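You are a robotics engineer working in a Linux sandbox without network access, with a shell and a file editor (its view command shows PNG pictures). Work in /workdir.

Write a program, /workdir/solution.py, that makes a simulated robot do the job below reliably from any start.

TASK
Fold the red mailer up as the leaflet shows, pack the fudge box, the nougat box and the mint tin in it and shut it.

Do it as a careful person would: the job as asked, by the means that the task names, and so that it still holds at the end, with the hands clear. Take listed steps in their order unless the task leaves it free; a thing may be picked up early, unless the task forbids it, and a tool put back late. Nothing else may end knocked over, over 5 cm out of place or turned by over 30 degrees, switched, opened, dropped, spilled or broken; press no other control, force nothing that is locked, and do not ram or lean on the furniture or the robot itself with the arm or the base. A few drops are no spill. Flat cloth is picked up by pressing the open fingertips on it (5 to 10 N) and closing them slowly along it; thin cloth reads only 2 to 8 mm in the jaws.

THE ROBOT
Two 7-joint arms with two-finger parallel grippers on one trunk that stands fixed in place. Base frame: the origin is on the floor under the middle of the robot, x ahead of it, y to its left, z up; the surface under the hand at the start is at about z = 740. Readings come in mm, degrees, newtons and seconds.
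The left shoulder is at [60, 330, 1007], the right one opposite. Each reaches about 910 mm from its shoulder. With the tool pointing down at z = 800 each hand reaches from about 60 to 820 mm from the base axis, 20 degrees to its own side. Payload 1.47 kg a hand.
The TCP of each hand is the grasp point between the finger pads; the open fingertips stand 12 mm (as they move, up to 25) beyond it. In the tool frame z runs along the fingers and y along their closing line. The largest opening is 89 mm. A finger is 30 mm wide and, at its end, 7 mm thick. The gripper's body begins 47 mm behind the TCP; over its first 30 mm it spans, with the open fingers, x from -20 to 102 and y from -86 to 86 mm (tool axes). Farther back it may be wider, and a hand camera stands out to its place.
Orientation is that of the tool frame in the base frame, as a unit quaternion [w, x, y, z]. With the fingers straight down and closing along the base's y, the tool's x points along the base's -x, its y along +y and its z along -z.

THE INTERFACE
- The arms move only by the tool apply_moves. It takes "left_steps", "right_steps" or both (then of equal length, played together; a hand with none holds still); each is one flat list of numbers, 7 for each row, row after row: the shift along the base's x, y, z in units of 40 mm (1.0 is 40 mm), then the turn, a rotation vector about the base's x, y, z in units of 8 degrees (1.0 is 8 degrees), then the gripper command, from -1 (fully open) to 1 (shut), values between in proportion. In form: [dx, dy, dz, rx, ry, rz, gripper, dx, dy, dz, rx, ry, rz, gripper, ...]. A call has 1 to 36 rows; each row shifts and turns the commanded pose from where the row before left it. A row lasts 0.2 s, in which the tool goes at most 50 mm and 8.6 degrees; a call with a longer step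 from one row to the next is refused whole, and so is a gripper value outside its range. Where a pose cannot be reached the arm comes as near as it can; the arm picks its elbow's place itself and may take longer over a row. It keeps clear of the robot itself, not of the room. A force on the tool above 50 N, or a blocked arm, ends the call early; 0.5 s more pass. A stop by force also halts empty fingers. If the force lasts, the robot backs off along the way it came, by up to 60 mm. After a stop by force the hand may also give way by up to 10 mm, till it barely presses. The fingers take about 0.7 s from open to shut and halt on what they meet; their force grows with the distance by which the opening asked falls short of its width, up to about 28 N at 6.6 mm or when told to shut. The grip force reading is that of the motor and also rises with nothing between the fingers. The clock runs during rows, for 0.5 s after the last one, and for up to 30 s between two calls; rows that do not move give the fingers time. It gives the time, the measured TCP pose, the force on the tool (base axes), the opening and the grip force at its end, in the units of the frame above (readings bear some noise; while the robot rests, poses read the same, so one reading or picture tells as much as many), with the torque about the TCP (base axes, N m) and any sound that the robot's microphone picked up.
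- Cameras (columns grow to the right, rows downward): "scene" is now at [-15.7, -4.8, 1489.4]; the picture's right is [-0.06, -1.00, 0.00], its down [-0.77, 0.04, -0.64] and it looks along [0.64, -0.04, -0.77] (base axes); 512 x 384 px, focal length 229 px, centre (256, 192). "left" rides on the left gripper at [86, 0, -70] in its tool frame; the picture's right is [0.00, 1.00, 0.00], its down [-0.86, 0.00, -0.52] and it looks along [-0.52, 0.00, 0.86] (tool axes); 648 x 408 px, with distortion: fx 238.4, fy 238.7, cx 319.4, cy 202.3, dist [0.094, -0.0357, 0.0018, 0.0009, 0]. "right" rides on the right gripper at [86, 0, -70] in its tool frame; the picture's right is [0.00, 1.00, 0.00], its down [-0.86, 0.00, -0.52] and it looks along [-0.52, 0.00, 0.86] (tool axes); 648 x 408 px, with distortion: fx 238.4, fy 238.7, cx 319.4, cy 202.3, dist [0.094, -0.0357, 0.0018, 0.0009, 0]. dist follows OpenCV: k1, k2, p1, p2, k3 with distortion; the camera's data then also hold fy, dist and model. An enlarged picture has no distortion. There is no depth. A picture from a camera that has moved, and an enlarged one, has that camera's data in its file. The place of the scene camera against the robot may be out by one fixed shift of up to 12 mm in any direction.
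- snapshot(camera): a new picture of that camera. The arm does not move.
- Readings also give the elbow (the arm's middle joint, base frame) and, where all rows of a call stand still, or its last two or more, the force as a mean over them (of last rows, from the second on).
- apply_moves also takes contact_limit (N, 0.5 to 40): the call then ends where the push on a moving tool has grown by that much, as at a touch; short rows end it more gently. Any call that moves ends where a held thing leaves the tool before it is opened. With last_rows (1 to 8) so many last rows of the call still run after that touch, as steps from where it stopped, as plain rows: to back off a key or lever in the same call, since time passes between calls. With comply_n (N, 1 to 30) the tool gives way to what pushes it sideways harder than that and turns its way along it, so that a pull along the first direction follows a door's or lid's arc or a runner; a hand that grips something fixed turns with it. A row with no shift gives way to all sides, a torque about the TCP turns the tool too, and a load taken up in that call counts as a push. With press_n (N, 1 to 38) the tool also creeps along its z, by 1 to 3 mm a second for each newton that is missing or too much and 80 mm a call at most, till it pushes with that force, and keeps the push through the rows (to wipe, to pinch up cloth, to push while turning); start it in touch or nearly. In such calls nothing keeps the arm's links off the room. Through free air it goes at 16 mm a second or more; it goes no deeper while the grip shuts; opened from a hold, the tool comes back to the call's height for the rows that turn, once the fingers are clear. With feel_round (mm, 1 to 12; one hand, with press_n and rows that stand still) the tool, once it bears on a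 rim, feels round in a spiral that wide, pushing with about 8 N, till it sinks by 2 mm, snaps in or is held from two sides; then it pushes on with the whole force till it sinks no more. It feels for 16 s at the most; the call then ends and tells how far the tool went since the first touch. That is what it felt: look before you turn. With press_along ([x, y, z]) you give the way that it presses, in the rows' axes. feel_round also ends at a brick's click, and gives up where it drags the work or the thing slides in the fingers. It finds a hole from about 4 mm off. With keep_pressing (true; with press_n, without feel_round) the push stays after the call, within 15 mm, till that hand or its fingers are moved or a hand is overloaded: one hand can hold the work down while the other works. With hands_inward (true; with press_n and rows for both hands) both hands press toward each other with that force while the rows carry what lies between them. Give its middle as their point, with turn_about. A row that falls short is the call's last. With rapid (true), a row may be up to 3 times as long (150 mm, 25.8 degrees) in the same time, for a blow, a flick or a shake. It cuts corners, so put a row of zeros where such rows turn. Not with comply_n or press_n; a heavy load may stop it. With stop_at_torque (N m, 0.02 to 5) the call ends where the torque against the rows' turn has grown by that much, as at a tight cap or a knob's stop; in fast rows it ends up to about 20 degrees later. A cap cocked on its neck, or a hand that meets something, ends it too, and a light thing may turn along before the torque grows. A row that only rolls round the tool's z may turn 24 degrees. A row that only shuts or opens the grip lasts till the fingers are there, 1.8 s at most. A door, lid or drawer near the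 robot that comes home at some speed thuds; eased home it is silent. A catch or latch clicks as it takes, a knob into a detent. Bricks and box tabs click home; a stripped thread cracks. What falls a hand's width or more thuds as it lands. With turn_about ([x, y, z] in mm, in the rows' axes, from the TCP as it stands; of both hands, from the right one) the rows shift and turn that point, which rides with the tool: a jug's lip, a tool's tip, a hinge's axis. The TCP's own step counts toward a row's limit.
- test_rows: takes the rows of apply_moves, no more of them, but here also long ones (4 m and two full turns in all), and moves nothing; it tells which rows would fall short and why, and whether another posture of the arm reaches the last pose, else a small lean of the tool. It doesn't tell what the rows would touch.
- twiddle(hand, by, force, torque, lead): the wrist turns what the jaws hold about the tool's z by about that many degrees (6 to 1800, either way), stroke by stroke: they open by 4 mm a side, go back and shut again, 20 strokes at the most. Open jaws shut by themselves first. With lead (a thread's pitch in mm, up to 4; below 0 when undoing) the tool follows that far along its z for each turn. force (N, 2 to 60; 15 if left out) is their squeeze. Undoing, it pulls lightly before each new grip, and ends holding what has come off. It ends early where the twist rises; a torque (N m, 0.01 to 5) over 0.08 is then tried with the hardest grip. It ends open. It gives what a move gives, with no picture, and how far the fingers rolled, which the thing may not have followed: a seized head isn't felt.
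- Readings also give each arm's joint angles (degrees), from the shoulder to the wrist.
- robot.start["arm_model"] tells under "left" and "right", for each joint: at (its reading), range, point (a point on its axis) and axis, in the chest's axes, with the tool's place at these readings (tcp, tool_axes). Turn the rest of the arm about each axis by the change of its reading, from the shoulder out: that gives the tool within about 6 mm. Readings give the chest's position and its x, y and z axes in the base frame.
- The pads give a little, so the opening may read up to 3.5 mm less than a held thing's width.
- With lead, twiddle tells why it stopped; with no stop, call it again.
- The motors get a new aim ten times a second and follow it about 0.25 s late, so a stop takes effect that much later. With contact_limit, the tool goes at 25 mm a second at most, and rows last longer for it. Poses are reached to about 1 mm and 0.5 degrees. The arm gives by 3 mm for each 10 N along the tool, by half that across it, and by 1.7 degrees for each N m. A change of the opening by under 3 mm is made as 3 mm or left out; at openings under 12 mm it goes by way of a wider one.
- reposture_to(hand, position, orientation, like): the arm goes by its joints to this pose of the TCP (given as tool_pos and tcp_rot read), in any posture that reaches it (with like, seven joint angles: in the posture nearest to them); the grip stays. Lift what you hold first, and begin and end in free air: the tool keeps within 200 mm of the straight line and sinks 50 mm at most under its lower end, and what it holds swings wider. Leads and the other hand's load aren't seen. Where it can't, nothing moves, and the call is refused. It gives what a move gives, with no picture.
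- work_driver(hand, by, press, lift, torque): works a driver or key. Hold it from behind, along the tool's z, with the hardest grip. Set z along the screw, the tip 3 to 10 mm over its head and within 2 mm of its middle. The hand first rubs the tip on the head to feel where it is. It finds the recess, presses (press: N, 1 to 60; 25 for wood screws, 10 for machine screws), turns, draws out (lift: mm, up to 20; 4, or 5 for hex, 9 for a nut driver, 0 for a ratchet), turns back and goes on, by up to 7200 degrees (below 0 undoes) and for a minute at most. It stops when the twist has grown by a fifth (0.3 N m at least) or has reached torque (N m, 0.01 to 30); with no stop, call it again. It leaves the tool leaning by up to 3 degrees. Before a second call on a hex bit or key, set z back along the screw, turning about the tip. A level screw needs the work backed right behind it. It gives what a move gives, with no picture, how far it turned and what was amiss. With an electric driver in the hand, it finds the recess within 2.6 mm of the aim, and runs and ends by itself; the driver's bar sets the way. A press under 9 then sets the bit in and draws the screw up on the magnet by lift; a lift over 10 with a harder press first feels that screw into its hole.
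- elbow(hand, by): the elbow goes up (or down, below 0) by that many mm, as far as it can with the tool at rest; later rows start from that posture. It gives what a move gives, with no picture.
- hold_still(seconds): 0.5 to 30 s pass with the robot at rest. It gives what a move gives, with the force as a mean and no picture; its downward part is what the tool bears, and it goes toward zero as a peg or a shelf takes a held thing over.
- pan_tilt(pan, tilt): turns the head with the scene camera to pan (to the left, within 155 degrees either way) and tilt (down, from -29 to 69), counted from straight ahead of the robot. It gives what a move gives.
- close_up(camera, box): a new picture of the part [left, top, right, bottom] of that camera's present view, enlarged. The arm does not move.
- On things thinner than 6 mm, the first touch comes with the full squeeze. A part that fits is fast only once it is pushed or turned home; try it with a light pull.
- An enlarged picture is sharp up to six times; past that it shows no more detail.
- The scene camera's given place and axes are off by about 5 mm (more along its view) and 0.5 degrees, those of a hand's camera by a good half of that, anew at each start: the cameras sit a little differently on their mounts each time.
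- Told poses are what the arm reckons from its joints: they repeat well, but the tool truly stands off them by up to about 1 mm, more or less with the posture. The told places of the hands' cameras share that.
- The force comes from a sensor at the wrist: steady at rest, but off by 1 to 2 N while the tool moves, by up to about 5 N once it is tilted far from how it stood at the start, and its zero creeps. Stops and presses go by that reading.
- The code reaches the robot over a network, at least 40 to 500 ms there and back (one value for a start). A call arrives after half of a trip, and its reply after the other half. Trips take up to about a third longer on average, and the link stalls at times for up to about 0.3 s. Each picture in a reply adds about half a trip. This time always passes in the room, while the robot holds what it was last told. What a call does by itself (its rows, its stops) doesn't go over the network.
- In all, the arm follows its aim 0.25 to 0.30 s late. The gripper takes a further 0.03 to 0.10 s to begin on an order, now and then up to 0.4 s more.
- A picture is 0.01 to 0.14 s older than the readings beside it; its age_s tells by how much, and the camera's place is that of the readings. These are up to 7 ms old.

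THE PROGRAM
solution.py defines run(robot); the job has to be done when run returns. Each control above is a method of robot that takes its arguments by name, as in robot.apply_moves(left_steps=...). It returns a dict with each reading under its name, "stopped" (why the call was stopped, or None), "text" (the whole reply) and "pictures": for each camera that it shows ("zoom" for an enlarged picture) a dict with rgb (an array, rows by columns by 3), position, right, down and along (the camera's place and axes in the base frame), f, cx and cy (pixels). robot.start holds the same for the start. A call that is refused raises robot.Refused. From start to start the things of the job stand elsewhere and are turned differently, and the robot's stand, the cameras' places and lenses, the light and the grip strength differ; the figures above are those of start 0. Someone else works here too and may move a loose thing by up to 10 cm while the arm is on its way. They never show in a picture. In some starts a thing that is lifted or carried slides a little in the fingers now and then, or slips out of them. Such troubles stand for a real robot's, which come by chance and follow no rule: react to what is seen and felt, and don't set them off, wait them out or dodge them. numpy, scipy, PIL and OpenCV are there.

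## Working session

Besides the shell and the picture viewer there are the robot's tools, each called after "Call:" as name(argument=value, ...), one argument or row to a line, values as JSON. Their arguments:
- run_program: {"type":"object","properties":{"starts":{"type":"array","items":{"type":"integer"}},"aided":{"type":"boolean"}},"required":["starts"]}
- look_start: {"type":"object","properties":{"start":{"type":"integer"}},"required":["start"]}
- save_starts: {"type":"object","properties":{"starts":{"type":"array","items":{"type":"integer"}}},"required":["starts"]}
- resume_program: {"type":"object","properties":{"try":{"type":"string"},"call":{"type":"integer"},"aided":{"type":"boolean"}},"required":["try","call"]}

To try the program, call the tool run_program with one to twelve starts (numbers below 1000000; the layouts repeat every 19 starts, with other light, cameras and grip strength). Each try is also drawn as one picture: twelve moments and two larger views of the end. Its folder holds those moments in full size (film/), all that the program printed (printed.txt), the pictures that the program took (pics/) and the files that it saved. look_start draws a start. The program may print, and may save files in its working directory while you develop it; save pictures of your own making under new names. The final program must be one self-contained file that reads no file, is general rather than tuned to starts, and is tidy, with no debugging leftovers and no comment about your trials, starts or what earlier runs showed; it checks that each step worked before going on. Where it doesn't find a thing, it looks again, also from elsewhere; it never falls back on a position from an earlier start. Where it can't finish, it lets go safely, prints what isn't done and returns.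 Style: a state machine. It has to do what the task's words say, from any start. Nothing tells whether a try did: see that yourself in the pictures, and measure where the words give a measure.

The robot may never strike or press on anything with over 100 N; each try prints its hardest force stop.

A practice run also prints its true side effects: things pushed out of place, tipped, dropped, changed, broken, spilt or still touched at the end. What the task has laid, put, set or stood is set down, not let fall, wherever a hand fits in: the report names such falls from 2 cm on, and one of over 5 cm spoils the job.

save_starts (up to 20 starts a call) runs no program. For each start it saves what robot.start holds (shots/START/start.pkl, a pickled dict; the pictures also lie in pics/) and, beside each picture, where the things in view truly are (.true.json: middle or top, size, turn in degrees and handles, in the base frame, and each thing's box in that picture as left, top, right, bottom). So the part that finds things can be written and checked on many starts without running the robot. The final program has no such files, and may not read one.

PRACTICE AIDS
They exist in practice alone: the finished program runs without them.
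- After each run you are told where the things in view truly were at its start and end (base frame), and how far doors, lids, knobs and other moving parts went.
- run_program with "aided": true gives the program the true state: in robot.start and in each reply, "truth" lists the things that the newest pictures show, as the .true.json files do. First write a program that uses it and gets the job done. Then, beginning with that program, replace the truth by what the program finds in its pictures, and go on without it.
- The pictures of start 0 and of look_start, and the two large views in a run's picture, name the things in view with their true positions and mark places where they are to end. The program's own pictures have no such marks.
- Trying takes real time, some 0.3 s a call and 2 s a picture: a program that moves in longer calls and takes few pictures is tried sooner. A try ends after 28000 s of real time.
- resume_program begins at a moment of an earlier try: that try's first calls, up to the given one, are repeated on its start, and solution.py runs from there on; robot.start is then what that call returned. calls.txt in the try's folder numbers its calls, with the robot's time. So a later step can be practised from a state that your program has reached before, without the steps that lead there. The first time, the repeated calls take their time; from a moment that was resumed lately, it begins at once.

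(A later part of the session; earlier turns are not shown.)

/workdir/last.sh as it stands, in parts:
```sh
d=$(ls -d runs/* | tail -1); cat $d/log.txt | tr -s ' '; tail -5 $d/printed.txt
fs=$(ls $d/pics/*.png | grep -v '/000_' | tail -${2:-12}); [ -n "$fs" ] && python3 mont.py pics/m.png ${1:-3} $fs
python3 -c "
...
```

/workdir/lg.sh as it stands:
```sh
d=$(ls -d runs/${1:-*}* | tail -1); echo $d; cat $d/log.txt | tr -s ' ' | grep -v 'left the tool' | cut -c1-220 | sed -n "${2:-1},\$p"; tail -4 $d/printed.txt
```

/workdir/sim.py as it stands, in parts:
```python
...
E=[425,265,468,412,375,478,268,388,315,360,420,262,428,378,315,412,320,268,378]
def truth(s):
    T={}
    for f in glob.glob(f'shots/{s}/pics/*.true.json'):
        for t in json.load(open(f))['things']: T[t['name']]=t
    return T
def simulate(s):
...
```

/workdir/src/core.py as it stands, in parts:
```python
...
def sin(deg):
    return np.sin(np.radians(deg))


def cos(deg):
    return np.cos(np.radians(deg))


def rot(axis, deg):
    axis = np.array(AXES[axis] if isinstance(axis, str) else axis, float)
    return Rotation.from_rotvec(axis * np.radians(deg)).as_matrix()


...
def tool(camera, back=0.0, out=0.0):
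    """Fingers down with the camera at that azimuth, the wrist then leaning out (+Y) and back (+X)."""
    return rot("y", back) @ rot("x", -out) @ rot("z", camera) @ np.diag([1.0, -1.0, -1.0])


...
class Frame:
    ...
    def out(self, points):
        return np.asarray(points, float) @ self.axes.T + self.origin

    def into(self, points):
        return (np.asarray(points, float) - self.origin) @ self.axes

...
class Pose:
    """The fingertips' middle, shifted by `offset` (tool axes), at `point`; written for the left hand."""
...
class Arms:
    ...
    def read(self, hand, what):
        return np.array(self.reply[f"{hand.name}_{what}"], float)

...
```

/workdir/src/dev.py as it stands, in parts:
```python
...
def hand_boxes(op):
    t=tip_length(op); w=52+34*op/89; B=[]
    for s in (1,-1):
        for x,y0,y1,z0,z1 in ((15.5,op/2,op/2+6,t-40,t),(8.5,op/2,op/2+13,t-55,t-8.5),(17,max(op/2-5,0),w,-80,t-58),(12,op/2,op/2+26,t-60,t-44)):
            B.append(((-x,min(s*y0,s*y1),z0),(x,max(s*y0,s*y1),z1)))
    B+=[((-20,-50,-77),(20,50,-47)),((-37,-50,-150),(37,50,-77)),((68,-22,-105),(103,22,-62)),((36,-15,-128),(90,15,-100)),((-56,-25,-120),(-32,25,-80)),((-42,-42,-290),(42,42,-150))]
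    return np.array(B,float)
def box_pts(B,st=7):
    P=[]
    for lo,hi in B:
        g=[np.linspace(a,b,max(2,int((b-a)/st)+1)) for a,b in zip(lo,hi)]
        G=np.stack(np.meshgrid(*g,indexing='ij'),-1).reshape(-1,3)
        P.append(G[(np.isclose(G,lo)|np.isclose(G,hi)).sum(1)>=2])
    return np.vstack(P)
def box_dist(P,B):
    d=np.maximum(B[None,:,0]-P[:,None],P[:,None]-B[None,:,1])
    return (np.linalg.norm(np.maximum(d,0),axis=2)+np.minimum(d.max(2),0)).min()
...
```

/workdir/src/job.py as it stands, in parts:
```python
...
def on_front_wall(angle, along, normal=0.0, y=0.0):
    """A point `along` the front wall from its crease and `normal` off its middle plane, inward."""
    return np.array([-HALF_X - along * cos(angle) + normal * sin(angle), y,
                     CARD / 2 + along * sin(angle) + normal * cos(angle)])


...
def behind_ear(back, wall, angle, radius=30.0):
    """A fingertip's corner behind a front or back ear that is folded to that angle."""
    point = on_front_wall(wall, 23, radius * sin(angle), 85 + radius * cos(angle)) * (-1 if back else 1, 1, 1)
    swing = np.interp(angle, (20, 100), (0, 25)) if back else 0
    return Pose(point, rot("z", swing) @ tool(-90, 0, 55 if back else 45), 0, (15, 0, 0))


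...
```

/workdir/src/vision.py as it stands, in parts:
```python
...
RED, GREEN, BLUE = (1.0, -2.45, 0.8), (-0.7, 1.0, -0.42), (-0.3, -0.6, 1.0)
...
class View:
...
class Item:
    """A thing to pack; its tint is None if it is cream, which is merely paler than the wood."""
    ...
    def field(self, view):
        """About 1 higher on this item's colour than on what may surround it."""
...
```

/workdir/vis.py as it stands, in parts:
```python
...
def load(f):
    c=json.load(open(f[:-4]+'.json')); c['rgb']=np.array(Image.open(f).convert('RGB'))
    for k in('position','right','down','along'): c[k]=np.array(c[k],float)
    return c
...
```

```bash
cd /workdir; for s in 4 5; do bash lg.sh 043_start$s | cut -c1-170 | head -75; done
```

```text
runs/043_start4
== #0 survey t=0
#12 item fudge box True (489,-294,60) err(0.6,0.3,0.5) z=750.0 tilt=0
#12 item mint tin True (583,-289,63) err(-1.4,0.3,0.6) z=749.0 tilt=0
#12 item nougat box True (580,291,-57) err(0.7,-0.0,0.6) z=749.0 tilt=0
== #15 find_edge t=20
== #27 align t=67
#32 look (477,-27,-1.3) sh=0.97 err(1.1,0.2,-0.3) | 0.1s
#41 look (445,-1,-0.0) sh=0.98 err(1.2,-0.3,-0.0) | 0.2s
== #41 raise_front_wall t=88
#44 look (445,-1,-0.0) sh=0.98 err(1.2,-0.3,-0.0) fw=0/0 | 0.4s
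#47 press right [-1.5 4.9 20.7]
#56 look (444,-1,-0.3) sh=0.95 err(0.1,0.1,-0.3) fw=78/80 | 0.3s
== #56 raise_back_wall t=122
#59 look (445,-1,-0.4) sh=0.94 err(0.9,-0.2,-0.4) fw=78/80 bw=0 | 0.5s
#62 look (445,-1,-0.4) sh=0.95 err(0.8,-0.2,-0.4) fw=78/80 | 0.2s
#77 press left [-3.4 2.8 12.1]
#81 press left [-3.6 2.9 17. ]
#90 look (446,3,0.6) sh=0.91 err(0.6,-0.4,-0.4) fw=78 bw=80 lid=6 | 0.5s
== #90 make_room t=203
== #90 fold_left_ears t=203
#93 look (446,3,0.6) sh=0.92 err(0.7,-0.5,-0.4) fw=78 | 0.4s
#99 look (446,2,0.4) sh=0.85 err(0.6,-0.1,0.4) bw=78/79 | 0.2s
#111 look (445,1,0.3) sh=0.87 err(-0.2,-0.7,0.3) bw=68/71 lfe=84/88 lbe=87/88 | 0.5s
== #111 fold_right_ears t=248
#117 look (445,2,0.4) sh=0.87 err(0.9,-0.7,0.4) fw=77 | 0.3s
#123 look (446,2,0.3) sh=0.78 err(1.5,-0.5,0.3) bw=69/71 | 0.2s
#135 look (445,4,0.6) sh=0.83 err(-0.1,1.4,0.6) bw=67/69 rfe=84/88 rbe=87/90 | 0.3s
== #135 right_back_wall t=298
#137 look (445,3,0.3) sh=0.81 err(0.9,0.2,0.3) bw=67/69 | rfe~84/88 0.3s
#143 look (445,3,0.4) sh=0.80 err(0.1,0.3,0.4) bw=77/79 | rfe~84/88 0.2s
== #143 fold_right_side t=314
#145 look (445,3,0.3) sh=0.80 err(1.2,0.2,0.3) bw=77/79 row=1 rwt=-1 riw=-0 | rfe~84/88 0.7s
#160 press right [-7.1 5.9 23.2]
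#164 look (446,4,0.4) sh=0.78 err(1.1,0.3,0.4) bw=78/79 row=87 | rfe~84/89 riw~90/106 0.4s
== #164 fold_left_side t=357
#170 look (446,4,0.2) sh=0.90 err(0.8,-0.0,0.2) fw=92 | rfe~84/89 rwt~90/73 riw~90/106 0.4s
#176 look (446,2,-0.2) sh=0.86 err(-0.6,-0.7,-0.2) bw=76/79 low=2 lwt=-1 liw=-0 | rfe~84/89 rwt~90/73 riw~90/106 0.6s
#190 press left [-3.8 3.9 15.5]
#191 heard: click
#194 look (447,2,-0.2) sh=0.79 err(-0.4,-0.5,-0.2) bw=86/88 low=90 | lfe~84/89 liw~90/98 rfe~84/89 rwt~90/73 riw~90/106 0.3s
== #197 pack t=413
#200 look (447,2,0.2) sh=0.86 err(1.1,-0.2,0.2) bw=87 lid=4 | lfe~84/89 lwt~90/81 liw~90/98 rfe~84/89 rwt~90/73 riw~90/106 0.4s
#200 item fudge box False [488.0, -294.0, 750.0]
#202 item fudge box True (488,-294,60) err(0.2,0.3,0.3) z=750.0 tilt=0
#206 carry right touch None grip 5.4 39.7 tip [ 44.4 289.6 35.9]
#206 FAIL Trouble('the fudge box is not in the jaws')
== #210 pack t=432
#213 look (447,2,0.3) sh=0.89 err(1.4,-0.1,0.3) bw=88 lid=4 | lfe~84/89 lwt~90/81 liw~90/98 rfe~84/89 rwt~90/73 riw~90/106 0.5s
#213 item fudge box False [489.0, -293.0, 750.0]
#215 item fudge box True (489,-293,58) err(0.3,0.1,-0.0) z=750.0 tilt=0
#219 carry right touch None grip 6.0 39.1 tip [ 45.7 288.4 34.4]
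#219 FAIL Trouble('the fudge box is not in the jaws')
== #223 pack t=452
#227 look (448,2,0.4) sh=0.84 err(1.5,-0.1,0.4) bw=88 lid=3 | lfe~84/89 lwt~90/81 liw~90/98 rfe~84/89 rwt~90/73 riw~90/106 0.4s
#227 item fudge box False [490.0, -295.0, 750.0]
#229 item fudge box True (492,-294,57) err(1.9,0.8,0.4) z=750.0 tilt=0
#233 carry right touch None grip 5.0 39.7 tip [ 45.3 288.9 37. ]
#233 FAIL Trouble('the fudge box is not in the jaws')
== #237 pack t=474
#240 look (448,2,0.3) sh=0.89 err(1.5,0.3,0.3) bw=87 lid=4 | lfe~84/89 lwt~90/81 liw~90/98 rfe~84/89 rwt~90/73 riw~90/106 0.4s
#240 item fudge box False [490.0, -295.0, 750.0]
#242 item fudge box True (491,-295,56) err(1.4,0.3,0.2) z=750.0 tilt=0
#246 carry right touch None grip 6.2 39.1 tip [ 44.6 289.6 35.4]
#246 FAIL Trouble('the fudge box is not in the jaws')
== #250 pack t=494
#254 look (448,2,0.2) sh=0.86 err(1.6,0.3,0.2) bw=88 lid=3 | lfe~84/89 lwt~90/81 liw~90/98 rfe~84/89 rwt~90/73 riw~90/106 0.5s
#254 item fudge box False [491.0, -295.0, 750.0]
#256 item fudge box True (491,-294,57) err(0.3,0.7,-0.2) z=750.0 tilt=0
#260 carry right touch None grip 4.7 39.7 tip [ 46.4 290.1 37.3]
#260 FAIL Trouble('the fudge box is not in the jaws')
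== #264 pack t=517
#267 look (447,2,0.3) sh=0.88 err(1.4,0.5,0.3) bw=87 lid=4 | lfe~84/89 lwt~90/81 liw~90/98 rfe~84/89 rwt~90/73 riw~90/106 0.5s
#267 item fudge box False [490.0, -294.0, 750.0]
#269 item fudge box True (491,-294,57) err(0.8,0.2,-0.2) z=750.0 tilt=0
runs/043_start5
== #0 survey t=0
#12 item fudge box True (581,-344,-89) err(0.7,-1.2,-0.5) z=750.0 tilt=0
#12 item mint tin False [700.0, -335.0, 749.0]
#12 item nougat box True (679,315,-101) err(0.6,3.0,-0.2) z=749.0 tilt=0
== #15 find_edge t=21
== #27 align t=62
#30 look (590,-35,-4.4) sh=0.96 err(-0.9,0.5,-0.4) | 0.2s
#39 look (547,-2,-0.9) sh=0.98 err(-0.6,0.3,0.1) | 0.2s
#47 look (545,-1,-0.3) sh=0.98 err(-0.9,0.2,-0.3) | 0.2s
== #47 raise_front_wall t=95
#50 look (545,-1,-0.3) sh=0.98 err(-1.0,-0.0,-0.3) fw=2/0 | 0.4s
#53 press right [ 0.5 2.7 13.7]
#63 look (545,-1,-0.4) sh=0.94 err(-0.5,-0.1,0.6) fw=79/81 | 0.3s
== #63 raise_back_wall t=132
#66 look (545,-1,-0.4) sh=0.94 err(-0.2,0.2,0.6) fw=79/81 bw=0 | 0.5s
#69 look (545,-1,-0.4) sh=0.94 err(-0.3,0.0,0.6) fw=79/81 | 0.2s
#84 press left [-3.5 4. 12.7]
#88 press left [-3.6 4.8 17. ]
#96 look (530,2,0.5) sh=0.89 err(-0.3,0.7,0.5) fw=80 bw=80 lid=4 | 0.7s
== #96 make_room t=213
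== #96 fold_left_ears t=213
#99 look (530,2,0.5) sh=0.89 err(-0.3,0.6,0.5) fw=79 | 0.4s
#105 look (528,2,0.4) sh=0.84 err(-0.9,-0.0,0.4) bw=78/79 | 0.2s
#117 look (528,-7,0.4) sh=0.79 err(-0.7,0.0,0.4) bw=68/70 lfe=86/8 lbe=87/61 | 0.5s
== #117 fold_right_ears t=259
#123 look (528,-7,0.4) sh=0.81 err(-1.0,0.6,0.4) fw=78 | lfe~86/8 lbe~87/61 0.4s
#129 look (527,-7,0.6) sh=0.71 err(-0.2,1.0,0.6) bw=69/71 | lfe~86/8 lbe~87/61 0.3s
#141 look (527,-7,0.5) sh=0.74 err(-0.2,0.1,0.5) bw=67/69 rfe=84/88 rbe=87/89 | lfe~86/8 lbe~87/61 0.3s
== #141 right_back_wall t=309
#143 look (527,-7,0.5) sh=0.76 err(-0.3,0.0,0.5) bw=67/69 | lfe~86/8 lbe~87/61 0.3s
#149 look (527,-7,0.5) sh=0.74 err(-0.4,1.0,0.5) bw=78/80 | lfe~86/8 lbe~87/61 0.2s
== #149 fold_right_side t=327
#151 look (527,-7,0.5) sh=0.78 err(-0.4,0.2,0.5) bw=78/80 row=1 rwt=-1 riw=-1 | lfe~86/8 lbe~87/61 0.6s
#165 press right [-5.5 4.4 19.6]
#166 heard: click
#169 look (527,-6,0.6) sh=0.70 err(0.1,1.5,0.6) bw=86/88 row=90 | lfe~86/8 lbe~87/61 rfe~84/89 riw~90/99 0.4s
== #169 fold_left_side t=369
#175 look (527,-7,0.5) sh=0.87 err(-0.3,-0.1,0.5) fw=93 | lfe~86/8 lbe~87/61 rfe~84/89 rwt~90/80 riw~90/99 0.3s
#181 look (526,-7,0.3) sh=0.72 err(-1.1,0.7,0.3) bw=86/88 low=2 lwt=-1 liw=-1 | lfe~86/8 rfe~84/89 rwt~90/80 riw~90/99 0.7s
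#195 press left [-0.2 0. 0.1]
#195 FAIL Trouble('the fingers met nothing to press on')
== #202 fold_left_side t=426
#205 look (527,-8,0.2) sh=0.64 err(-0.8,0.0,0.2) fw=95 | lfe~86/8 lbe~87/61 lwt~-1/9 rfe~84/89 rwt~90/80 riw~90/99 0.4s
#211 look (526,-9,-0.1) sh=0.73 err(-1.3,-0.8,-0.1) bw=86/89 low=2 lwt=2 liw=2 | lfe~86/8 rfe~84/89 rwt~90/82 riw~90/97 0.6s
#225 press left [0.1 0.3 0. ]
#225 FAIL Trouble('the fingers met nothing to press on')
== #232 fold_left_side t=482
#235 look (528,-9,0.5) sh=0.60 err(-0.3,0.1,0.5) fw=95 | lfe~86/8 lbe~87/61 lwt~2/17 rfe~84/89 rwt~90/82 riw~90/97 0.4s
#235 look (528,-9,0.5) sh=0.60 err(-0.2,0.3,0.5) fw=95 | lfe~86/8 lbe~87/61 lwt~2/17 rfe~84/89 rwt~90/82 riw~90/97 0.4s
#238 look (528,-10,0.5) sh=0.66 err(-0.2,-0.7,0.5) fw=92 | lfe~86/8 lbe~87/61 lwt~2/17 rfe~84/89 rwt~90/82 riw~90/97 0.4s
#244 look (526,-11,0.4) sh=0.74 err(0.2,-1.2,0.4) bw=87/89 low=3 lwt=7 liw=-1 | lfe~86/8 rfe~84/89 rwt~90/83 riw~90/96 0.6s
#258 press left [-0.1 0.1 0. ]
#258 FAIL Trouble('the fingers met nothing to press on')
END #265 t=539 lbe=61 lfe=8 llw=0 lid=0 rbe=89 rfe=89 riw=96 rlw=-1 row=90 rwt=83 tf=1
fold left side: the fingers met nothing to press on
fold left side: the fingers met nothing to press on
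fold left side: the fingers met nothing to press on
Not done: fold left side and all that follows. The mailer is not shut.
```

```bash
cd /workdir && for s in 6 12; do bash lg.sh 043_start$s | cut -c1-170 | head -62; done
```

```text
runs/043_start6
== #0 survey t=0
#12 item fudge box True (400,-189,-92) err(-0.7,0.0,0.2) z=750.0 tilt=0
#12 item mint tin True (472,-201,-74) err(-0.8,1.9,1.3) z=749.0 tilt=0
#12 item nougat box True (439,408,83) err(-0.3,1.9,-0.2) z=749.0 tilt=0
== #15 find_edge t=21
== #25 align t=60
#30 look (400,129,-21.9) sh=0.93 err(-0.5,0.6,0.1) | 0.2s
#39 look (349,102,-3.8) sh=0.92 err(-1.6,0.2,0.2) | 0.2s
#47 look (347,100,-1.9) sh=0.91 err(-1.1,0.2,0.1) | 0.2s
#56 look (346,100,-1.3) sh=0.90 err(-1.3,0.9,-0.3) | 0.2s
== #56 raise_front_wall t=115
#59 look (346,100,-1.3) sh=0.90 err(-1.1,0.7,-0.3) fw=1 | 0.4s
#62 press left [-1. 3.9 23.4]
#71 look (345,100,-1.3) sh=0.89 err(-1.5,0.6,-0.3) fw=78 | 0.2s
== #71 raise_back_wall t=150
#74 look (345,99,-1.3) sh=0.89 err(-1.6,0.5,-0.3) fw=79 bw=-0 | 0.4s
#77 look (345,99,-1.3) sh=0.89 err(-1.6,0.5,-0.3) fw=78 | 0.4s
#92 press right [-3.7 6. 16.8]
#96 press right [-5. 7. 24.4]
#105 look (340,97,-0.3) sh=0.82 err(-1.5,0.4,-0.3) fw=78 bw=81 lid=1 | 0.7s
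== #105 make_room t=233
#108 look (341,98,-0.3) sh=0.81 err(-1.5,0.8,-0.3) fw=78 | 0.3s
== #116 fold_left_ears t=250
#120 look (468,98,-0.2) sh=0.68 err(-0.9,0.8,-0.2) fw=77 | 0.2s
#126 look (468,99,-0.3) sh=0.83 err(-0.4,0.5,-0.3) bw=76/76 | 0.2s
#138 look (468,98,-0.4) sh=0.88 err(-1.2,0.9,-0.4) bw=68/68 lfe=85/87 lbe=87/85 | 0.5s
== #138 fold_right_ears t=298
#144 look (467,98,-0.2) sh=0.94 err(-0.6,0.3,-0.2) fw=75 | 0.3s
#150 look (467,98,-0.1) sh=0.80 err(-0.6,1.2,-0.1) bw=68/69 | 0.2s
#162 look (467,109,-0.1) sh=0.81 err(-0.9,0.7,-0.1) bw=71/73 rfe=88/-0 rbe=87/74 | 0.4s
== #162 right_back_wall t=349
#164 look (467,108,-0.1) sh=0.77 err(-0.7,0.3,-0.1) bw=71/73 | rfe~88/-0 rbe~87/74 0.2s
#170 look (467,108,-0.1) sh=0.82 err(-0.5,0.5,-0.1) bw=78/80 | rfe~88/-0 rbe~87/74 0.2s
== #170 fold_right_side t=367
#172 look (467,108,-0.1) sh=0.75 err(-0.9,0.4,-0.1) bw=78/80 row=-0 rwt=0 riw=0 | rfe~88/-0 rbe~87/74 0.5s
#178 HAND GAP 3.0
#186 press right [-0.4 0.1 0.6]
#186 FAIL Trouble('the fingers met nothing to press on')
== #193 fold_right_side t=412
#196 look (466,108,-0.4) sh=0.69 err(-0.6,0.3,-0.4) fw=73 | rfe~88/-0 rbe~87/74 rwt~0/15 0.3s
#202 look (467,108,-0.5) sh=0.79 err(-0.4,1.1,-0.5) bw=76/77 row=2 rwt=6 riw=6 | rfe~88/-0 rbe~87/74 0.6s
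#216 press right [-0.4 0.2 0.7]
#216 FAIL Trouble('the fingers met nothing to press on')
== #223 fold_right_side t=470
#228 look (467,108,-0.1) sh=0.86 err(-0.1,1.0,-0.1) fw=73 | rfe~88/-0 rbe~87/74 rwt~6/17 riw~6/-1 0.3s
#234 look (466,108,-0.0) sh=0.81 err(-0.9,0.4,-0.0) bw=75/76 row=1 rwt=8 riw=7 | rfe~88/-0 rbe~87/74 0.6s
#248 press right [-0.6 0.1 0.8]
#248 FAIL Trouble('the fingers met nothing to press on')
END #255 t=529 bw=75 fw=72 lbe=85 lfe=87 llw=0 lid=0 rbe=74 rfe=-0 rlw=0 row=0 tf=1
fold right side: the fingers met nothing to press on
fold right side: the fingers met nothing to press on
fold right side: the fingers met nothing to press on
Not done: fold right side and all that follows. The mailer is not shut.
runs/043_start12
== #0 survey t=0
#12 item fudge box True (555,-413,83) err(-0.0,0.3,0.6) z=750.0 tilt=0
#12 item mint tin False [623.0, -404.0, 749.0]
#12 item nougat box True (607,144,-83) err(-0.2,-0.4,-0.8) z=749.0 tilt=0
== #15 find_edge t=27
== #25 align t=65
#30 look (566,-141,15.1) sh=0.95 err(-0.5,-0.3,0.1) | 0.2s
#40 look (498,-137,2.1) sh=0.97 err(0.2,0.1,0.1) | 0.2s
#48 look (495,-135,0.9) sh=0.98 err(-0.1,-0.4,-0.1) | 0.2s
== #48 raise_front_wall t=114
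#51 look (495,-135,0.9) sh=0.98 err(-0.1,-0.5,-0.1) fw=0/0 | 0.3s
#54 press right [-2.8 5.4 20.4]
#63 look (495,-135,0.7) sh=0.94 err(-0.3,-0.3,-0.3) fw=80/80 | 0.3s
== #63 raise_back_wall t=155
#66 look (495,-135,0.7) sh=0.95 err(-0.4,-0.3,-0.3) fw=79/80 bw=0 | 0.4s
#69 look (495,-135,0.7) sh=0.95 err(-0.4,-0.4,-0.3) fw=79/80 | 0.4s
#84 press left [-2.3 4.6 11.4]
#88 press left [-3.2 6. 16.7]
#96 look (485,-133,-0.1) sh=0.93 err(-0.1,-0.3,-0.1) fw=78 bw=79 lid=6 | 0.7s
== #96 make_room t=248
== #96 fold_left_ears t=248
#99 look (485,-133,-0.1) sh=0.93 err(0.1,-0.4,-0.1) fw=79 | 0.3s
#105 look (484,-134,0.1) sh=0.82 err(0.3,-0.7,0.1) bw=77/79 | 0.3s
#118 look (484,-152,0.1) sh=0.85 err(0.3,-0.5,0.1) bw=72/75 lfe=86/-0 lbe=-2 | 0.4s
#118 FAIL Trouble('the left back ear stands at -2 degrees')
== #123 fold_left_ears t=314
#126 look (483,-152,0.1) sh=0.83 err(-0.1,-0.5,0.1) fw=78 | lfe~86/-0 0.4s
#132 look (482,-152,0.2) sh=0.87 err(-0.2,-0.0,0.2) bw=72/74 | lfe~86/-0 0.2s
#139 look (482,-152,0.2) sh=0.88 err(0.0,-1.0,0.2) bw=64/66 lfe=85/-1 lbe=87/89 | 0.5s
== #139 fold_right_ears t=350
#145 look (481,-152,0.2) sh=0.86 err(-0.0,-0.8,0.2) fw=78 | lfe~85/-1 0.4s
#151 look (481,-151,0.2) sh=0.87 err(0.0,0.9,0.2) bw=65/67 | lfe~85/-1 0.3s
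#163 look (481,-133,0.0) sh=0.82 err(-0.9,1.1,0.0) bw=66/70 rfe=87/1 rbe=-0 | lid~6/2 lfe~85/-1 0.5s
#163 FAIL Trouble('the right back ear stands at -0 degrees')
== #168 fold_right_ears t=422
#171 look (480,-134,-0.2) sh=0.66 err(0.3,-0.6,-0.2) fw=76 | lfe~85/-1 rfe~87/1 0.4s
#177 look (480,-133,-0.3) sh=0.80 err(-0.1,0.0,-0.3) bw=68/70 | lid~6/2 lfe~85/-1 rfe~87/1 0.2s
#184 look (479,-133,-0.3) sh=0.82 err(-0.5,-0.2,-0.3) bw=67/69 rfe=86/-1 rbe=87/86 | lfe~85/-1 0.5s
== #184 right_back_wall t=458
#186 look (479,-133,-0.3) sh=0.81 err(-0.5,-0.2,-0.3) bw=67/69 | lfe~85/-1 rfe~86/-1 0.2s
#192 look (480,-133,-0.4) sh=0.80 err(-0.3,0.2,-0.4) bw=77/79 | lfe~85/-1 rfe~86/-1 0.3s
== #192 fold_right_side t=478
#194 look (480,-133,-0.4) sh=0.76 err(-0.3,-0.0,-0.4) bw=77/79 row=1 rwt=-0 riw=-0 | lfe~85/-1 rfe~86/-1 0.6s
#195 JOINT right [-105 77 82 130 -47 64 -169]
#197 JOINT right [-100 78 76 134 -52 56 -166]
#208 press right [-0.1 0.1 0. ]
#208 FAIL Trouble('the fingers met nothing to press on')
== #215 fold_right_side t=532
#218 look (479,-133,-0.7) sh=0.51 err(-0.2,-0.5,0.3) fw=75 | lfe~85/-1 rfe~86/-1 rwt~-0/16 0.4s
#218 look (479,-133,-0.7) sh=0.51 err(-0.2,-0.4,0.3) fw=75 | lfe~85/-1 rfe~86/-1 rwt~-0/16 0.3s
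#221 look (479,-134,-0.6) sh=0.57 err(0.0,-0.7,0.4) fw=75 | lfe~85/-1 rfe~86/-1 rwt~-0/16 0.4s
#221 look (479,-134,-0.6) sh=0.57 err(0.0,-0.7,0.4) fw=75 | lfe~85/-1 rfe~86/-1 rwt~-0/16 0.2s
#221 FAIL Trouble("the mailer doesn't look as it should")
== #223 fold_right_side t=545
#226 look (479,-134,-0.7) sh=0.51 err(-0.0,-0.7,0.3) fw=75 | lfe~85/-1 rfe~86/-1 rwt~-0/16 0.4s
#226 look (479,-134,-0.7) sh=0.50 err(-0.0,-0.8,0.3) fw=75 | lfe~85/-1 rfe~86/-1 rwt~-0/16 0.4s
#229 look (479,-134,-0.6) sh=0.55 err(-0.1,-0.6,0.4) fw=75 | lfe~85/-1 rfe~86/-1 rwt~-0/16 0.3s
#229 look (479,-134,-0.6) sh=0.54 err(-0.1,-0.6,0.4) fw=75 | lfe~85/-1 rfe~86/-1 rwt~-0/16 0.3s
#229 FAIL Trouble("the mailer doesn't look as it should")
END #231 t=556 lbe=89 lfe=-1 liw=0 llw=0 lwt=1 rbe=86 rfe=-1 riw=-1 rlw=-1 rwt=16 tf=1
fold right side: the fingers met nothing to press on
```

```bash
cd /workdir && for s in 4 5 6 12; do d=runs/043_start$s; stat -c '%y %n' $d/st_0.pkl $d/log.txt $d/film.png; done; sed -n 100,120p runs/043_start12/calls.txt; ls runs/043_start12/film runs/043_start12/pics | head -70 | tr '\n' ' '; grep -E '^(10[5-9]|11[0-6]) ' runs/043_start12/q.txt
```

```text
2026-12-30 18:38:46.189318206 +0000 runs/043_start4/st_0.pkl
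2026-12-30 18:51:44.222108425 +0000 runs/043_start4/log.txt
1970-01-01 00:00:00.000000000 +0000 runs/043_start4/film.png
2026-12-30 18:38:46.171877531 +0000 runs/043_start5/st_0.pkl
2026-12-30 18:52:52.981816500 +0000 runs/043_start5/log.txt
1970-01-01 00:00:00.000000000 +0000 runs/043_start5/film.png
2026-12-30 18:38:45.897622459 +0000 runs/043_start6/st_0.pkl
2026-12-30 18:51:48.936679355 +0000 runs/043_start6/log.txt
1970-01-01 00:00:00.000000000 +0000 runs/043_start6/film.png
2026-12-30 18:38:45.903206053 +0000 runs/043_start12/st_0.pkl
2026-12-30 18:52:20.888263728 +0000 runs/043_start12/log.txt
1970-01-01 00:00:00.000000000 +0000 runs/043_start12/film.png
100 255.0 s apply_moves
101 256.9 s apply_moves
102 258.5 s apply_moves
103 260.1 s apply_moves
104 261.2 s apply_moves
105 261.6 s snapshot
106 264.7 s apply_moves
107 269.5 s apply_moves
108 276.4 s hold_still
109 278.2 s apply_moves
110 279.9 s apply_moves
111 282.4 s apply_moves
112 288.9 s apply_moves
113 295.8 s hold_still
114 298.3 s apply_moves
115 300.0 s apply_moves
116 302.1 s apply_moves
117 303.7 s reposture_to
118 304.1 s snapshot
119 306.7 s apply_moves
120 308.2 s apply_moves
runs/043_start12/film: 00_0s.png 01_21s.png 02_46s.png 03_78s.png 04_103s.png 05_135s.png 06_170s.png 07_237s.png 08_296s.png 09_368s.png 10_456s.png 11_556s.png  runs/043_start12/pics: 000_left.json 000_left.png 000_right.json 000_right.png 000_scene.json 000_scene.png 002_scene.json 002_scene.png 003_left.json 003_left.png 004_right.json 004_right.png 010_left.json 010_left.png 011_right.json 011_right.png 014_left.json 014_left.png 015_right.json 015_right.png 018_left.json 018_left.png 019_right.json 019_right.png 039_left.json 039_left.png 040_right.json 040_right.png 053_left.json 053_left.png 054_right.json 054_right.png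 063_left.json 063_left.png 064_right.json 064_right.png 067_left.json 067_left.png 068_right.json 068_right.png 083_left.json 083_left.png 084_right.json 084_right.png 086_left.json 086_left.png 087_right.json 087_right.png 090_left.json 090_left.png 091_right.json 091_right.png 122_left.json 122_left.png 123_right.json 106 left [-39, 53, 60, 144, -23, -3, -62]
107 left [-30, 55, 57, 132, -20, 1, -59]
109 left [-36, 57, 60, 134, -22, 4, -62]
110 left [-55, 56, 68, 140, -24, 12, -67]
111 left [-40, 76, 64, 114, -21, 17, -76]
112 left [-20, 62, 54, 132, -6, -30, -59]
114 left [-39, 68, 60, 131, -22, -5, -66]
115 left [-55, 67, 65, 137, -25, 4, -68]
116 left [-74, 69, 87, 146, -20, 21, -69]
```

View /workdir/runs/043_start12/film.png

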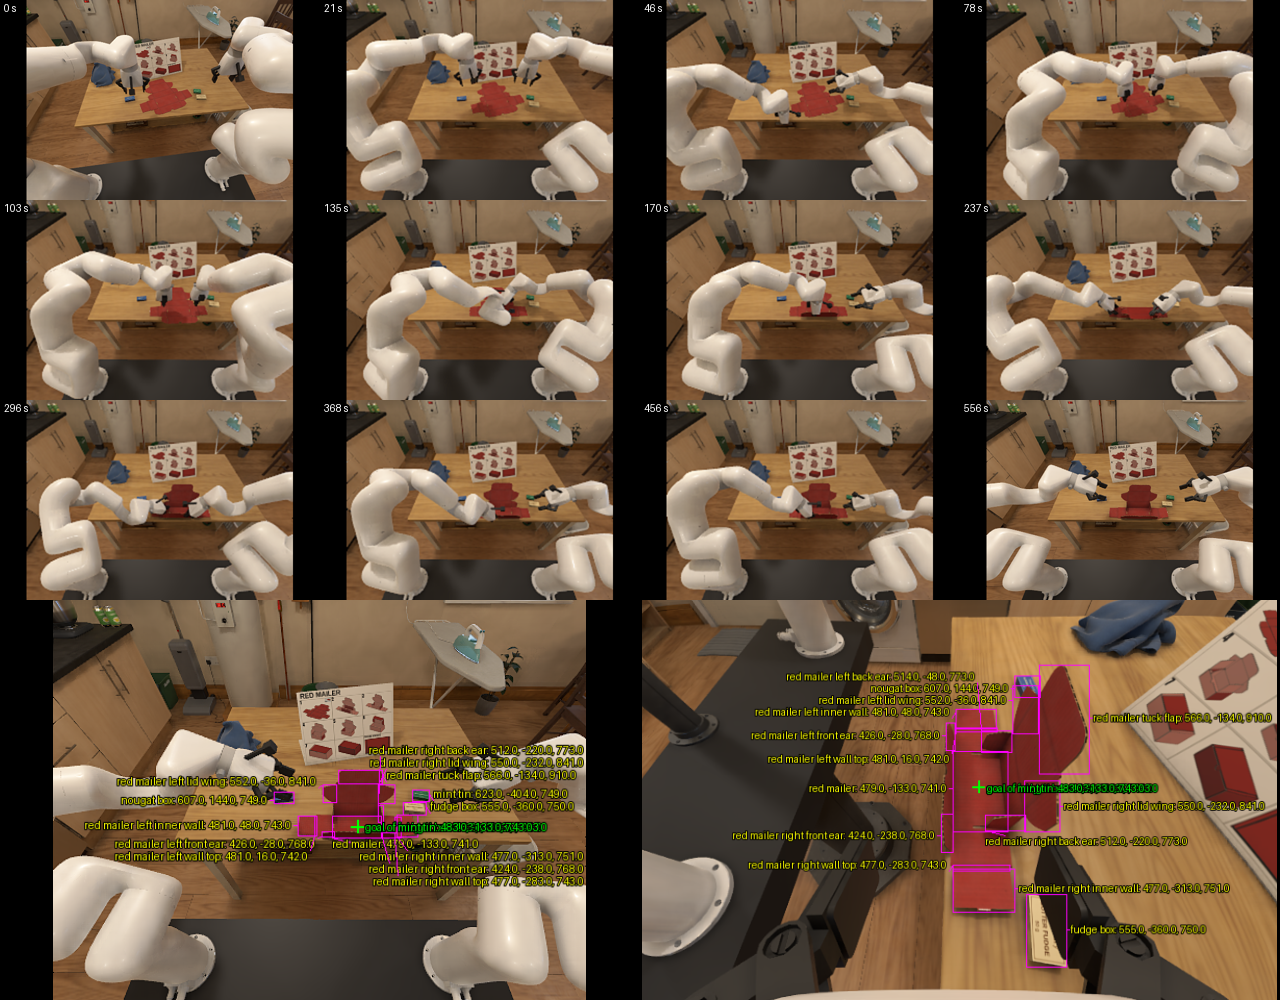

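```bash
cd /workdir; grep -n -i -A14 "def .*ear" src/mech_old2.py | head -80; python3 - <<'EOF'
for f in('core','vision','job'): exec(open(f'/workdir/src/{f}.py').read())
for back,wall in((0,90),(1,77),(1,70)):
    for a,r in((-40,38),(-10,30),(20,30),(60,30),(90,30),(140,30)):
        p=behind_ear(back,wall,a,r); print(back,wall,a,np.round(p.point,1),np.round(p.point-30*p.axes[:,0],1))
EOF
```

```text
116:    def fold_ear(self, hand, end, wall, far):
117-        """Sweep an ear (end: -1 front, +1 back) round its crease with a fingertip's corner."""
118-        def round_crease(angle, radius=30.0):
119-            point = on_front_wall(wall, 23, radius * sin(angle), 85 + radius * cos(angle)) * (-end, 1, 1)
120-            swing = np.interp(angle, (20, 100), (0, 25)) if end > 0 else 0
121-            return Pose(point, rot("z", swing) @ tool(-90, 0, 55 if end > 0 else 45), 0, (15, 0, 0))
122-
123-        start = round_crease(-40, 38)
124-        self.go(hand, [start.moved((0, 60, 25)), start])
125-        self.go(hand, [round_crease(a) for a in range(-10, far + 1, 10)], step=6)
126-        st(self, 'ear'); see(self, self.arms.other(hand).name)
127-        self.arms.wait(6)
128-        self.go(hand, [round_crease(a) for a in range(far - 20, 49, -20)], step=12)
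129-        self.go(hand, round_crease(50).moved((0, 70, 25)))
130-        see(self, self.arms.other(hand).name)
0 90 -40 [-70.9 114.1  24.2] [-70.9 135.3   3. ]
0 90 -10 [-51.7 114.5  24.2] [-51.7 135.8   3. ]
0 90 20 [-36.2 113.2  24.2] [-36.2 134.4   3. ]
0 90 60 [-20.5 100.   24.2] [-20.5 121.2   3. ]
0 90 90 [-16.5  85.   24.3] [-16.5 106.2   3. ]
0 90 140 [-27.2  62.   24.2] [-27.2  83.2   3. ]
1 77 -40 [ 75.5 114.1  18.2] [ 75.5 131.3  -6.4]
1 77 -10 [ 56.7 114.5  22.5] [ 56.7 131.8  -2.1]
1 77 20 [ 41.7 113.2  26. ] [ 41.7 130.4   1.4]
1 77 60 [ 26.4 100.   29.5] [ 22.6 116.8   4.9]
1 77 90 [22.4 85.  30.4] [ 16.  101.    5.8]
1 77 140 [32.9 62.  28. ] [25.6 77.6  3.4]
1 70 -40 [ 77.3 114.1  14.5] [ 77.3 131.3 -10.1]
1 70 -10 [ 59.3 114.5  21.1] [ 59.3 131.8  -3.5]
1 70 20 [ 44.7 113.2  26.4] [ 44.7 130.4   1.8]
1 70 60 [ 30.  100.   31.7] [ 26.2 116.8   7.2]
1 70 90 [26.2 85.  33.1] [ 19.8 101.    8.5]
1 70 140 [36.2 62.  29.5] [29.  77.6  4.9]
```

```bash
cd /workdir && python3 - <<'EOF'
from PIL import Image
import glob,os
d='runs/043_start12/pics/'
fs=sorted(f for f in os.listdir(d) if f.endswith('png'))
print(fs[20:60])
EOF
```

```text
['083_left.png', '084_right.png', '086_left.png', '087_right.png', '090_left.png', '091_right.png', '122_left.png', '123_right.png', '126_left.png', '127_right.png', '133_left.png', '149_left.png', '157_left.png', '158_right.png', '164_left.png', '173_left.png', '178_left.png', '179_right.png', '186_right.png', '200_right.png', '207_left.png', '208_right.png', '215_right.png', '223_right.png', '225_right.png', '231_right.png', '234_right.png', '259_left.png', '260_right.png', '262_left.png', '263_right.png', '267_left.png', '268_right.png', '270_left.png', '271_right.png']
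```

```bash
cd /workdir && python3 - <<'EOF'
s=open('src/job.py').read()
s=s.replace('''    point = on_front_wall(wall, 23, radius * sin(angle), 85 + radius * cos(angle)) * (-1 if back else 1, 1, 1)
    swing = np.interp(angle, (20, 100), (0, 25)) if back else 0
    return Pose(point, rot("z", swing) @ tool(-90, 0, 55 if back else 45), 0, (15, 0, 0))
''','''    x, y, _ = on_front_wall(wall, 30, radius * sin(angle), 85 + radius * cos(angle))
    if back:
        return Pose((-x, y, 34), rot("z", np.interp(angle, (20, 100), (0, 25))) @ tool(-90, 0, 55), 0, (15, 0, 0))
    return Pose((x, y, 31), tool(-90, 0, 45), 0, (15, 0, 0))
''').replace('''"""A fingertip's corner behind a front or back ear that is folded to that angle."""''','''"""A fingertip's upper corner behind an ear that is folded to that angle; the lower corner clears the side."""''')
open('src/job.py','w').write(s)
EOF
cat > clr.py <<'EOF'
"""clearance of the hands from the table and the items"""
import sys
exec(open('sim.py').read().split("LO=np.array")[0])
from multiprocessing import Pool
def one(s):
    F,J=simulate(s); T=truth(s); out={}; low={}
    its=[(it.name[:4],Frame((*T[it.name]['centre'][:2],740),rot('z',T[it.name]['yaw'])),np.array([[(-it.size[0]/2,-it.size[1]/2,0),(it.size[0]/2,it.size[1]/2,it.size[2])]])) for it in J.items]
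    for tag,tr in F.trace[::1]:
        for h,(q,p,R,op,err) in tr.items():
            if p[2]>900: continue
            P=box_pts(hand_boxes(op),14)@R.T+p
            on=P[P[:,0]>E[s]]
            if len(on): low[tag,h[0]]=min(low.get((tag,h[0]),99),on[:,2].min()-740)
            if tag in('pack','fold_flap','fold_wings','shut_lid'): continue
            for n,f,B in its: out[tag,h[0],n]=min(out.get((tag,h[0],n),99),box_dist(f.into(P),B))
    return f"{s} "+' | '.join(f"{' '.join(k)} {v:.0f}" for k,v in out.items() if v<12)+('\n   low: '+' | '.join(f"{' '.join(k)} {v:.1f}" for k,v in low.items() if v<8) if s in(4,) else '')
if __name__=='__main__':
    for r in Pool(4).imap(one,[int(a) for a in sys.argv[1:]] or range(19)): print(r,flush=True)
EOF
nproc; time python3 clr.py
```

```text
2
0 raise_back_wall r mint 8 | right_back_wall r fudg 11
1 right_back_wall r mint 10 | fold_right_side r fudg 0
2 
3 raise_back_wall r mint 11 | right_back_wall r fudg 8
4 right_back_wall r fudg 8
   low: align r -1.5 | align l -1.5 | raise_front_wall r -7.6 | raise_back_wall l -4.8 | raise_back_wall r 5.8 | fold_right_side r 3.1 | fold_left_side l 3.1 | pack r 3.0 | pack l 6.8
5 
6 fold_right_side r fudg 6 | fold_right_side r mint 2 | fold_left_side l noug 1
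7 right_back_wall r fudg 9 | fold_right_side r fudg 7
8 raise_back_wall r mint 5 | right_back_wall r mint 3 | fold_right_side r fudg 0
9 raise_back_wall l noug 12 | right_back_wall r mint 10 | fold_right_side r fudg 0
10 right_back_wall r fudg 5
11 fold_right_side r fudg 0 | fold_right_side r mint 8 | fold_left_side l noug 1
12 raise_back_wall r mint 7 | right_back_wall r fudg 1 | right_back_wall r mint 4
13 raise_back_wall l noug 3 | right_back_wall r fudg 1
14 right_back_wall r mint 10 | fold_right_side r fudg 0
15 right_back_wall r fudg 3
16 right_back_wall r mint 10 | fold_right_side r fudg 0
17 fold_right_side r fudg 6 | fold_right_side r mint 2 | fold_left_side l noug 11
18 right_back_wall r fudg 8 | right_back_wall r mint 4
real	1m6.475s
user	2m11.355s
sys	0m0.263s
```

```bash
cd /workdir && cat > mv.py <<'EOF'
"""when did the items move?"""
import sys,glob,pickle,numpy as np
for d in sorted(glob.glob(f'runs/{sys.argv[1]}*')):
    last={}
    for f in sorted(glob.glob(d+'/v_*.pkl'),key=lambda f:int(f.split('_')[-1][:-4])):
        n=int(f.split('_')[-1][:-4]); T=pickle.load(open(f,'rb'))[1]
        for k,t in T.items():
            if k.startswith('red mailer') : continue
            c=np.array(t['centre'])
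            if k in last and np.linalg.norm(c-last[k][1])>2.5 and c[2]<752: print(d[5:],k,last[k],'->',n,c,t.get('yaw'))
            last[k]=(n,c)
EOF
python3 mv.py 043; cat t5.py | head -30; python3 - <<'EOF'
from PIL import Image
a=[Image.open(f'/workdir/runs/043_start{s}/pics/015_right.png') for s in (5,12)]
m=Image.new('RGB',(1296,408))
for k,i in enumerate(a): m.paste(i,(648*k,0))
m.save('/workdir/pics/m.png')
EOF
```

```text
043_start12 fudge box (186, array([ 555., -413.,  750.])) -> 192 [ 555. -360.  750.] -96.0
from t3 import *
for s in range(19):
    S=pickle.load(open(f'shots/{s}/start.pkl','rb')); H=[View(c,p) for c,p in S['pictures'].items() if c!='scene']; T=truth(s); m=T['red mailer']
    out=[]; t=time.time()
    for it in (Item('fudge box',(74,40,20),None,0),Item('mint tin',(60,40,18),GREEN,0),Item('nougat box',(76,36,19),BLUE,0)):
        ok=it.search(H,dict(x=m['centre'][0]+50,y=m['centre'][1],z=740,yaw=0),(170,440)); c=T[it.name]
        out.append(np.array([it.state['x']-c['centre'][0],it.state['y']-c['centre'][1],(it.state['yaw']-c['yaw']+90)%180-90]) if ok else None)
    print(s,*out,round(time.time()-t,1))Traceback (most recent call last):
  File "<stdin>", line 2, in <module>
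    fp = builtins.open(filename, "rb")
FileNotFoundError: [Errno 2] No such file or directory: '/workdir/runs/043_start5/pics/015_right.png'
```

View /workdir/pics/m.png

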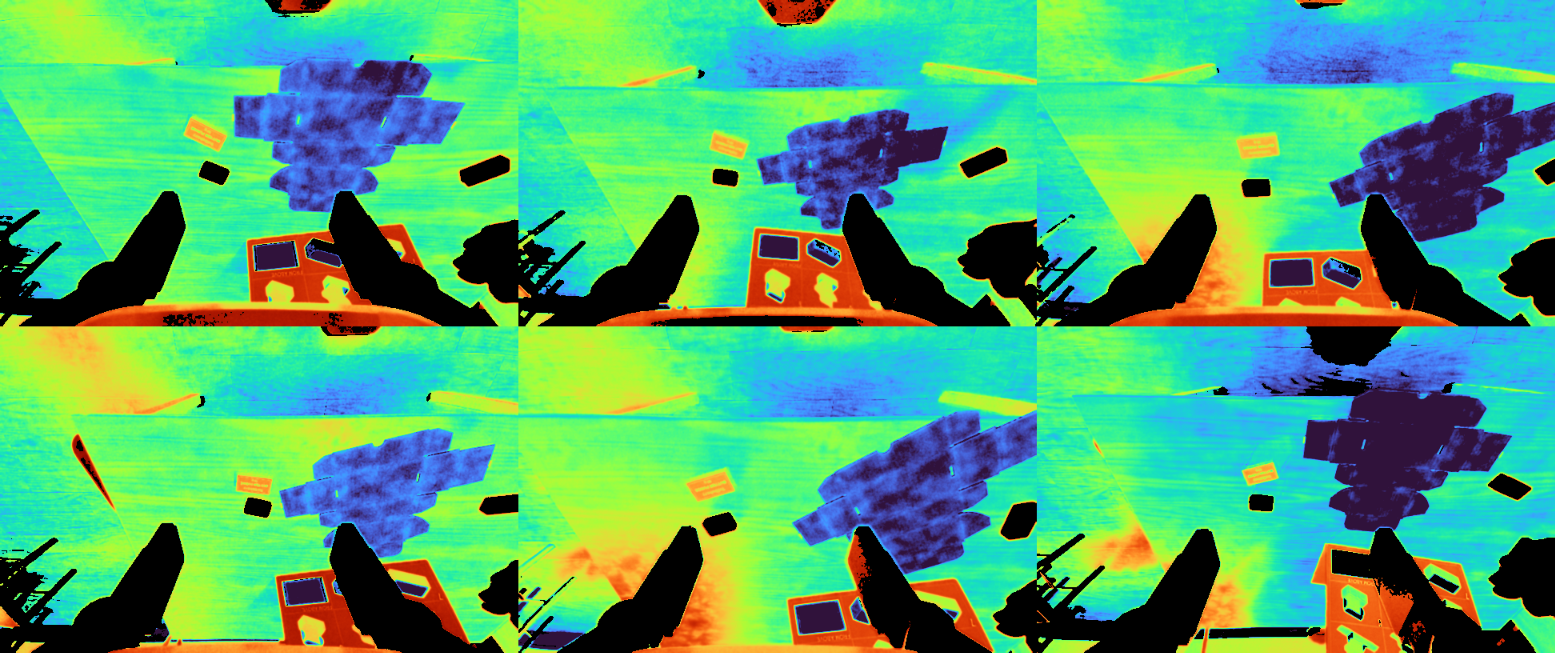

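```bash
cd /workdir && cat t3.py | head -40; ls runs/043_start5/pics | head -24 | tr '\n' ' '; ls runs/043_start5/v_* | sort -t_ -k3 -n | head -12 | tr '\n' ' '
```

```text
import pickle,json,glob,time,sys
exec(open('src/core.py').read()); exec(open('src/vision.py').read())
np.set_printoptions(suppress=True,linewidth=200,precision=1)
def truth(s):
    T={}
    for f in glob.glob(f'shots/{s}/pics/*.true.json'):
        for t in json.load(open(f))['things']: T[t['name']]=t
    return T
def draw(view,state,faces,tint,k=2,reach=3):
    im=cv2.resize(np.clip(view.rgb,0,255).astype(np.uint8),None,fx=k,fy=k,interpolation=cv2.INTER_CUBIC)
    mix,ow=rim_weights(faces); ch,px,n=outline(view,state,faces,mix,ow)
    if len(ch):
        off=edge_offsets(view,tint,px,n,reach)
        for p,o in zip(px,off): cv2.circle(im,tuple(np.round((p+.5)*k-.5).astype(int)),1,(0,255,0) if abs(o)<1.5 else (0,128,255) if np.isfinite(o) else (255,255,0),-1)
    return im
if __name__=='__main__':
  ims=[]
  for s in range(19):
    S=pickle.load(open(f'shots/{s}/start.pkl','rb')); V=[View(c,p) for c,p in S['pictures'].items()]; m=truth(s)['red mailer']
    t=time.time(); g,sc=search_mailer(V,dict(x=550,y=0,z=740,yaw=0),(300,350),90); t1=time.time()
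    H=[v for v in V if v.camera!='scene']
    sp={'x':15,'y':15,'yaw':5,**{(c,n):(3 if n[0]=='s' else .4) for c in('left','right') for n in MOUNT}}
    f,sh=fit(H,mailer_faces,RED,g,sp)
    e=lambda g:np.array([g['x']-m['centre'][0],g['y']-m['centre'][1],g['yaw']-m['yaw']-90])
    print(s,e(g),round(sc,2),e(f),round(sh,2),round(t1-t,1),round(time.time()-t1,1),np.array([f[c,n] for c in('left','right') for n in MOUNT]))
    if s in(2,7,16,4): ims.append(draw(H[0],f,mailer_faces(f),RED)[:,:1100])
  cv2.imwrite('pics/m.png',cv2.resize(np.vstack([np.hstack(ims[:2]),np.hstack(ims[2:])]),None,fx=.85,fy=.85)[...,::-1])
000_left.json 000_left.png 000_right.json 000_right.png 000_scene.json 000_scene.png 002_scene.json 002_scene.png 003_left.json 003_left.png 004_right.json 004_right.png 009_left.json 009_left.png 010_right.json 010_right.png 013_left.json 013_left.png 014_right.json 014_right.png 016_left.json 016_left.png 017_right.json 017_right.png runs/043_start5/v_2.pkl runs/043_start5/v_3.pkl runs/043_start5/v_4.pkl runs/043_start5/v_8.pkl runs/043_start5/v_9.pkl runs/043_start5/v_11.pkl runs/043_start5/v_12.pkl runs/043_start5/v_14.pkl runs/043_start5/v_15.pkl runs/043_start5/v_29.pkl runs/043_start5/v_30.pkl runs/043_start5/v_38.pkl 
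```

```bash
cd /workdir && cat > rv.py <<'EOF'
"""load the views of a run by my call numbers"""
from t3 import *
from PIL import Image
def run_views(run):
    d=glob.glob(f'runs/{run}*')[0]
    ns=sorted(int(f.split('_')[-1][:-4]) for f in glob.glob(d+'/v_*.pkl'))
    fs=sorted((f for f in glob.glob(d+'/pics/*.png') if not f.split('/')[-1].startswith('000_')),key=lambda f:int(f.split('/')[-1].split('_')[0]))
    return d,ns,fs
def view(run,n):
    d,ns,fs=run_views(run); cam,T,M=pickle.load(open(f'{d}/v_{n}.pkl','rb'))
    f=fs[ns.index(n)]; assert cam in f,(cam,f,len(ns),len(fs))
    j=json.load(open(f[:-4]+'.json')); j['rgb']=np.array(Image.open(f).convert('RGB')); v=View(cam,j); v.file=f; v.truth=T; v.mailer=M; return v
def show(ims,cols=2,name='pics/m.png'):
    h,w=ims[0].shape[:2]; ims=list(ims)+[ims[0]*0]*(-len(ims)%cols)
    Image.fromarray(np.vstack([np.hstack(ims[k:k+cols]) for k in range(0,len(ims),cols)]).clip(0,255).astype(np.uint8)).save(name)
EOF
python3 - <<'EOF'
from rv import *
ims=[]
for r in('043_start5','043_start12'):
    d,ns,fs=run_views(r); print(len(ns),len(fs))
    v=view(r,12); ims.append(v.rgb); it=Item('mint tin',(60,40,18),GREEN,1); ims.append(np.repeat(it.field(v)[...,None],3,2)*255)
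show(ims)
EOF
```

```text
48 48
52 52
```

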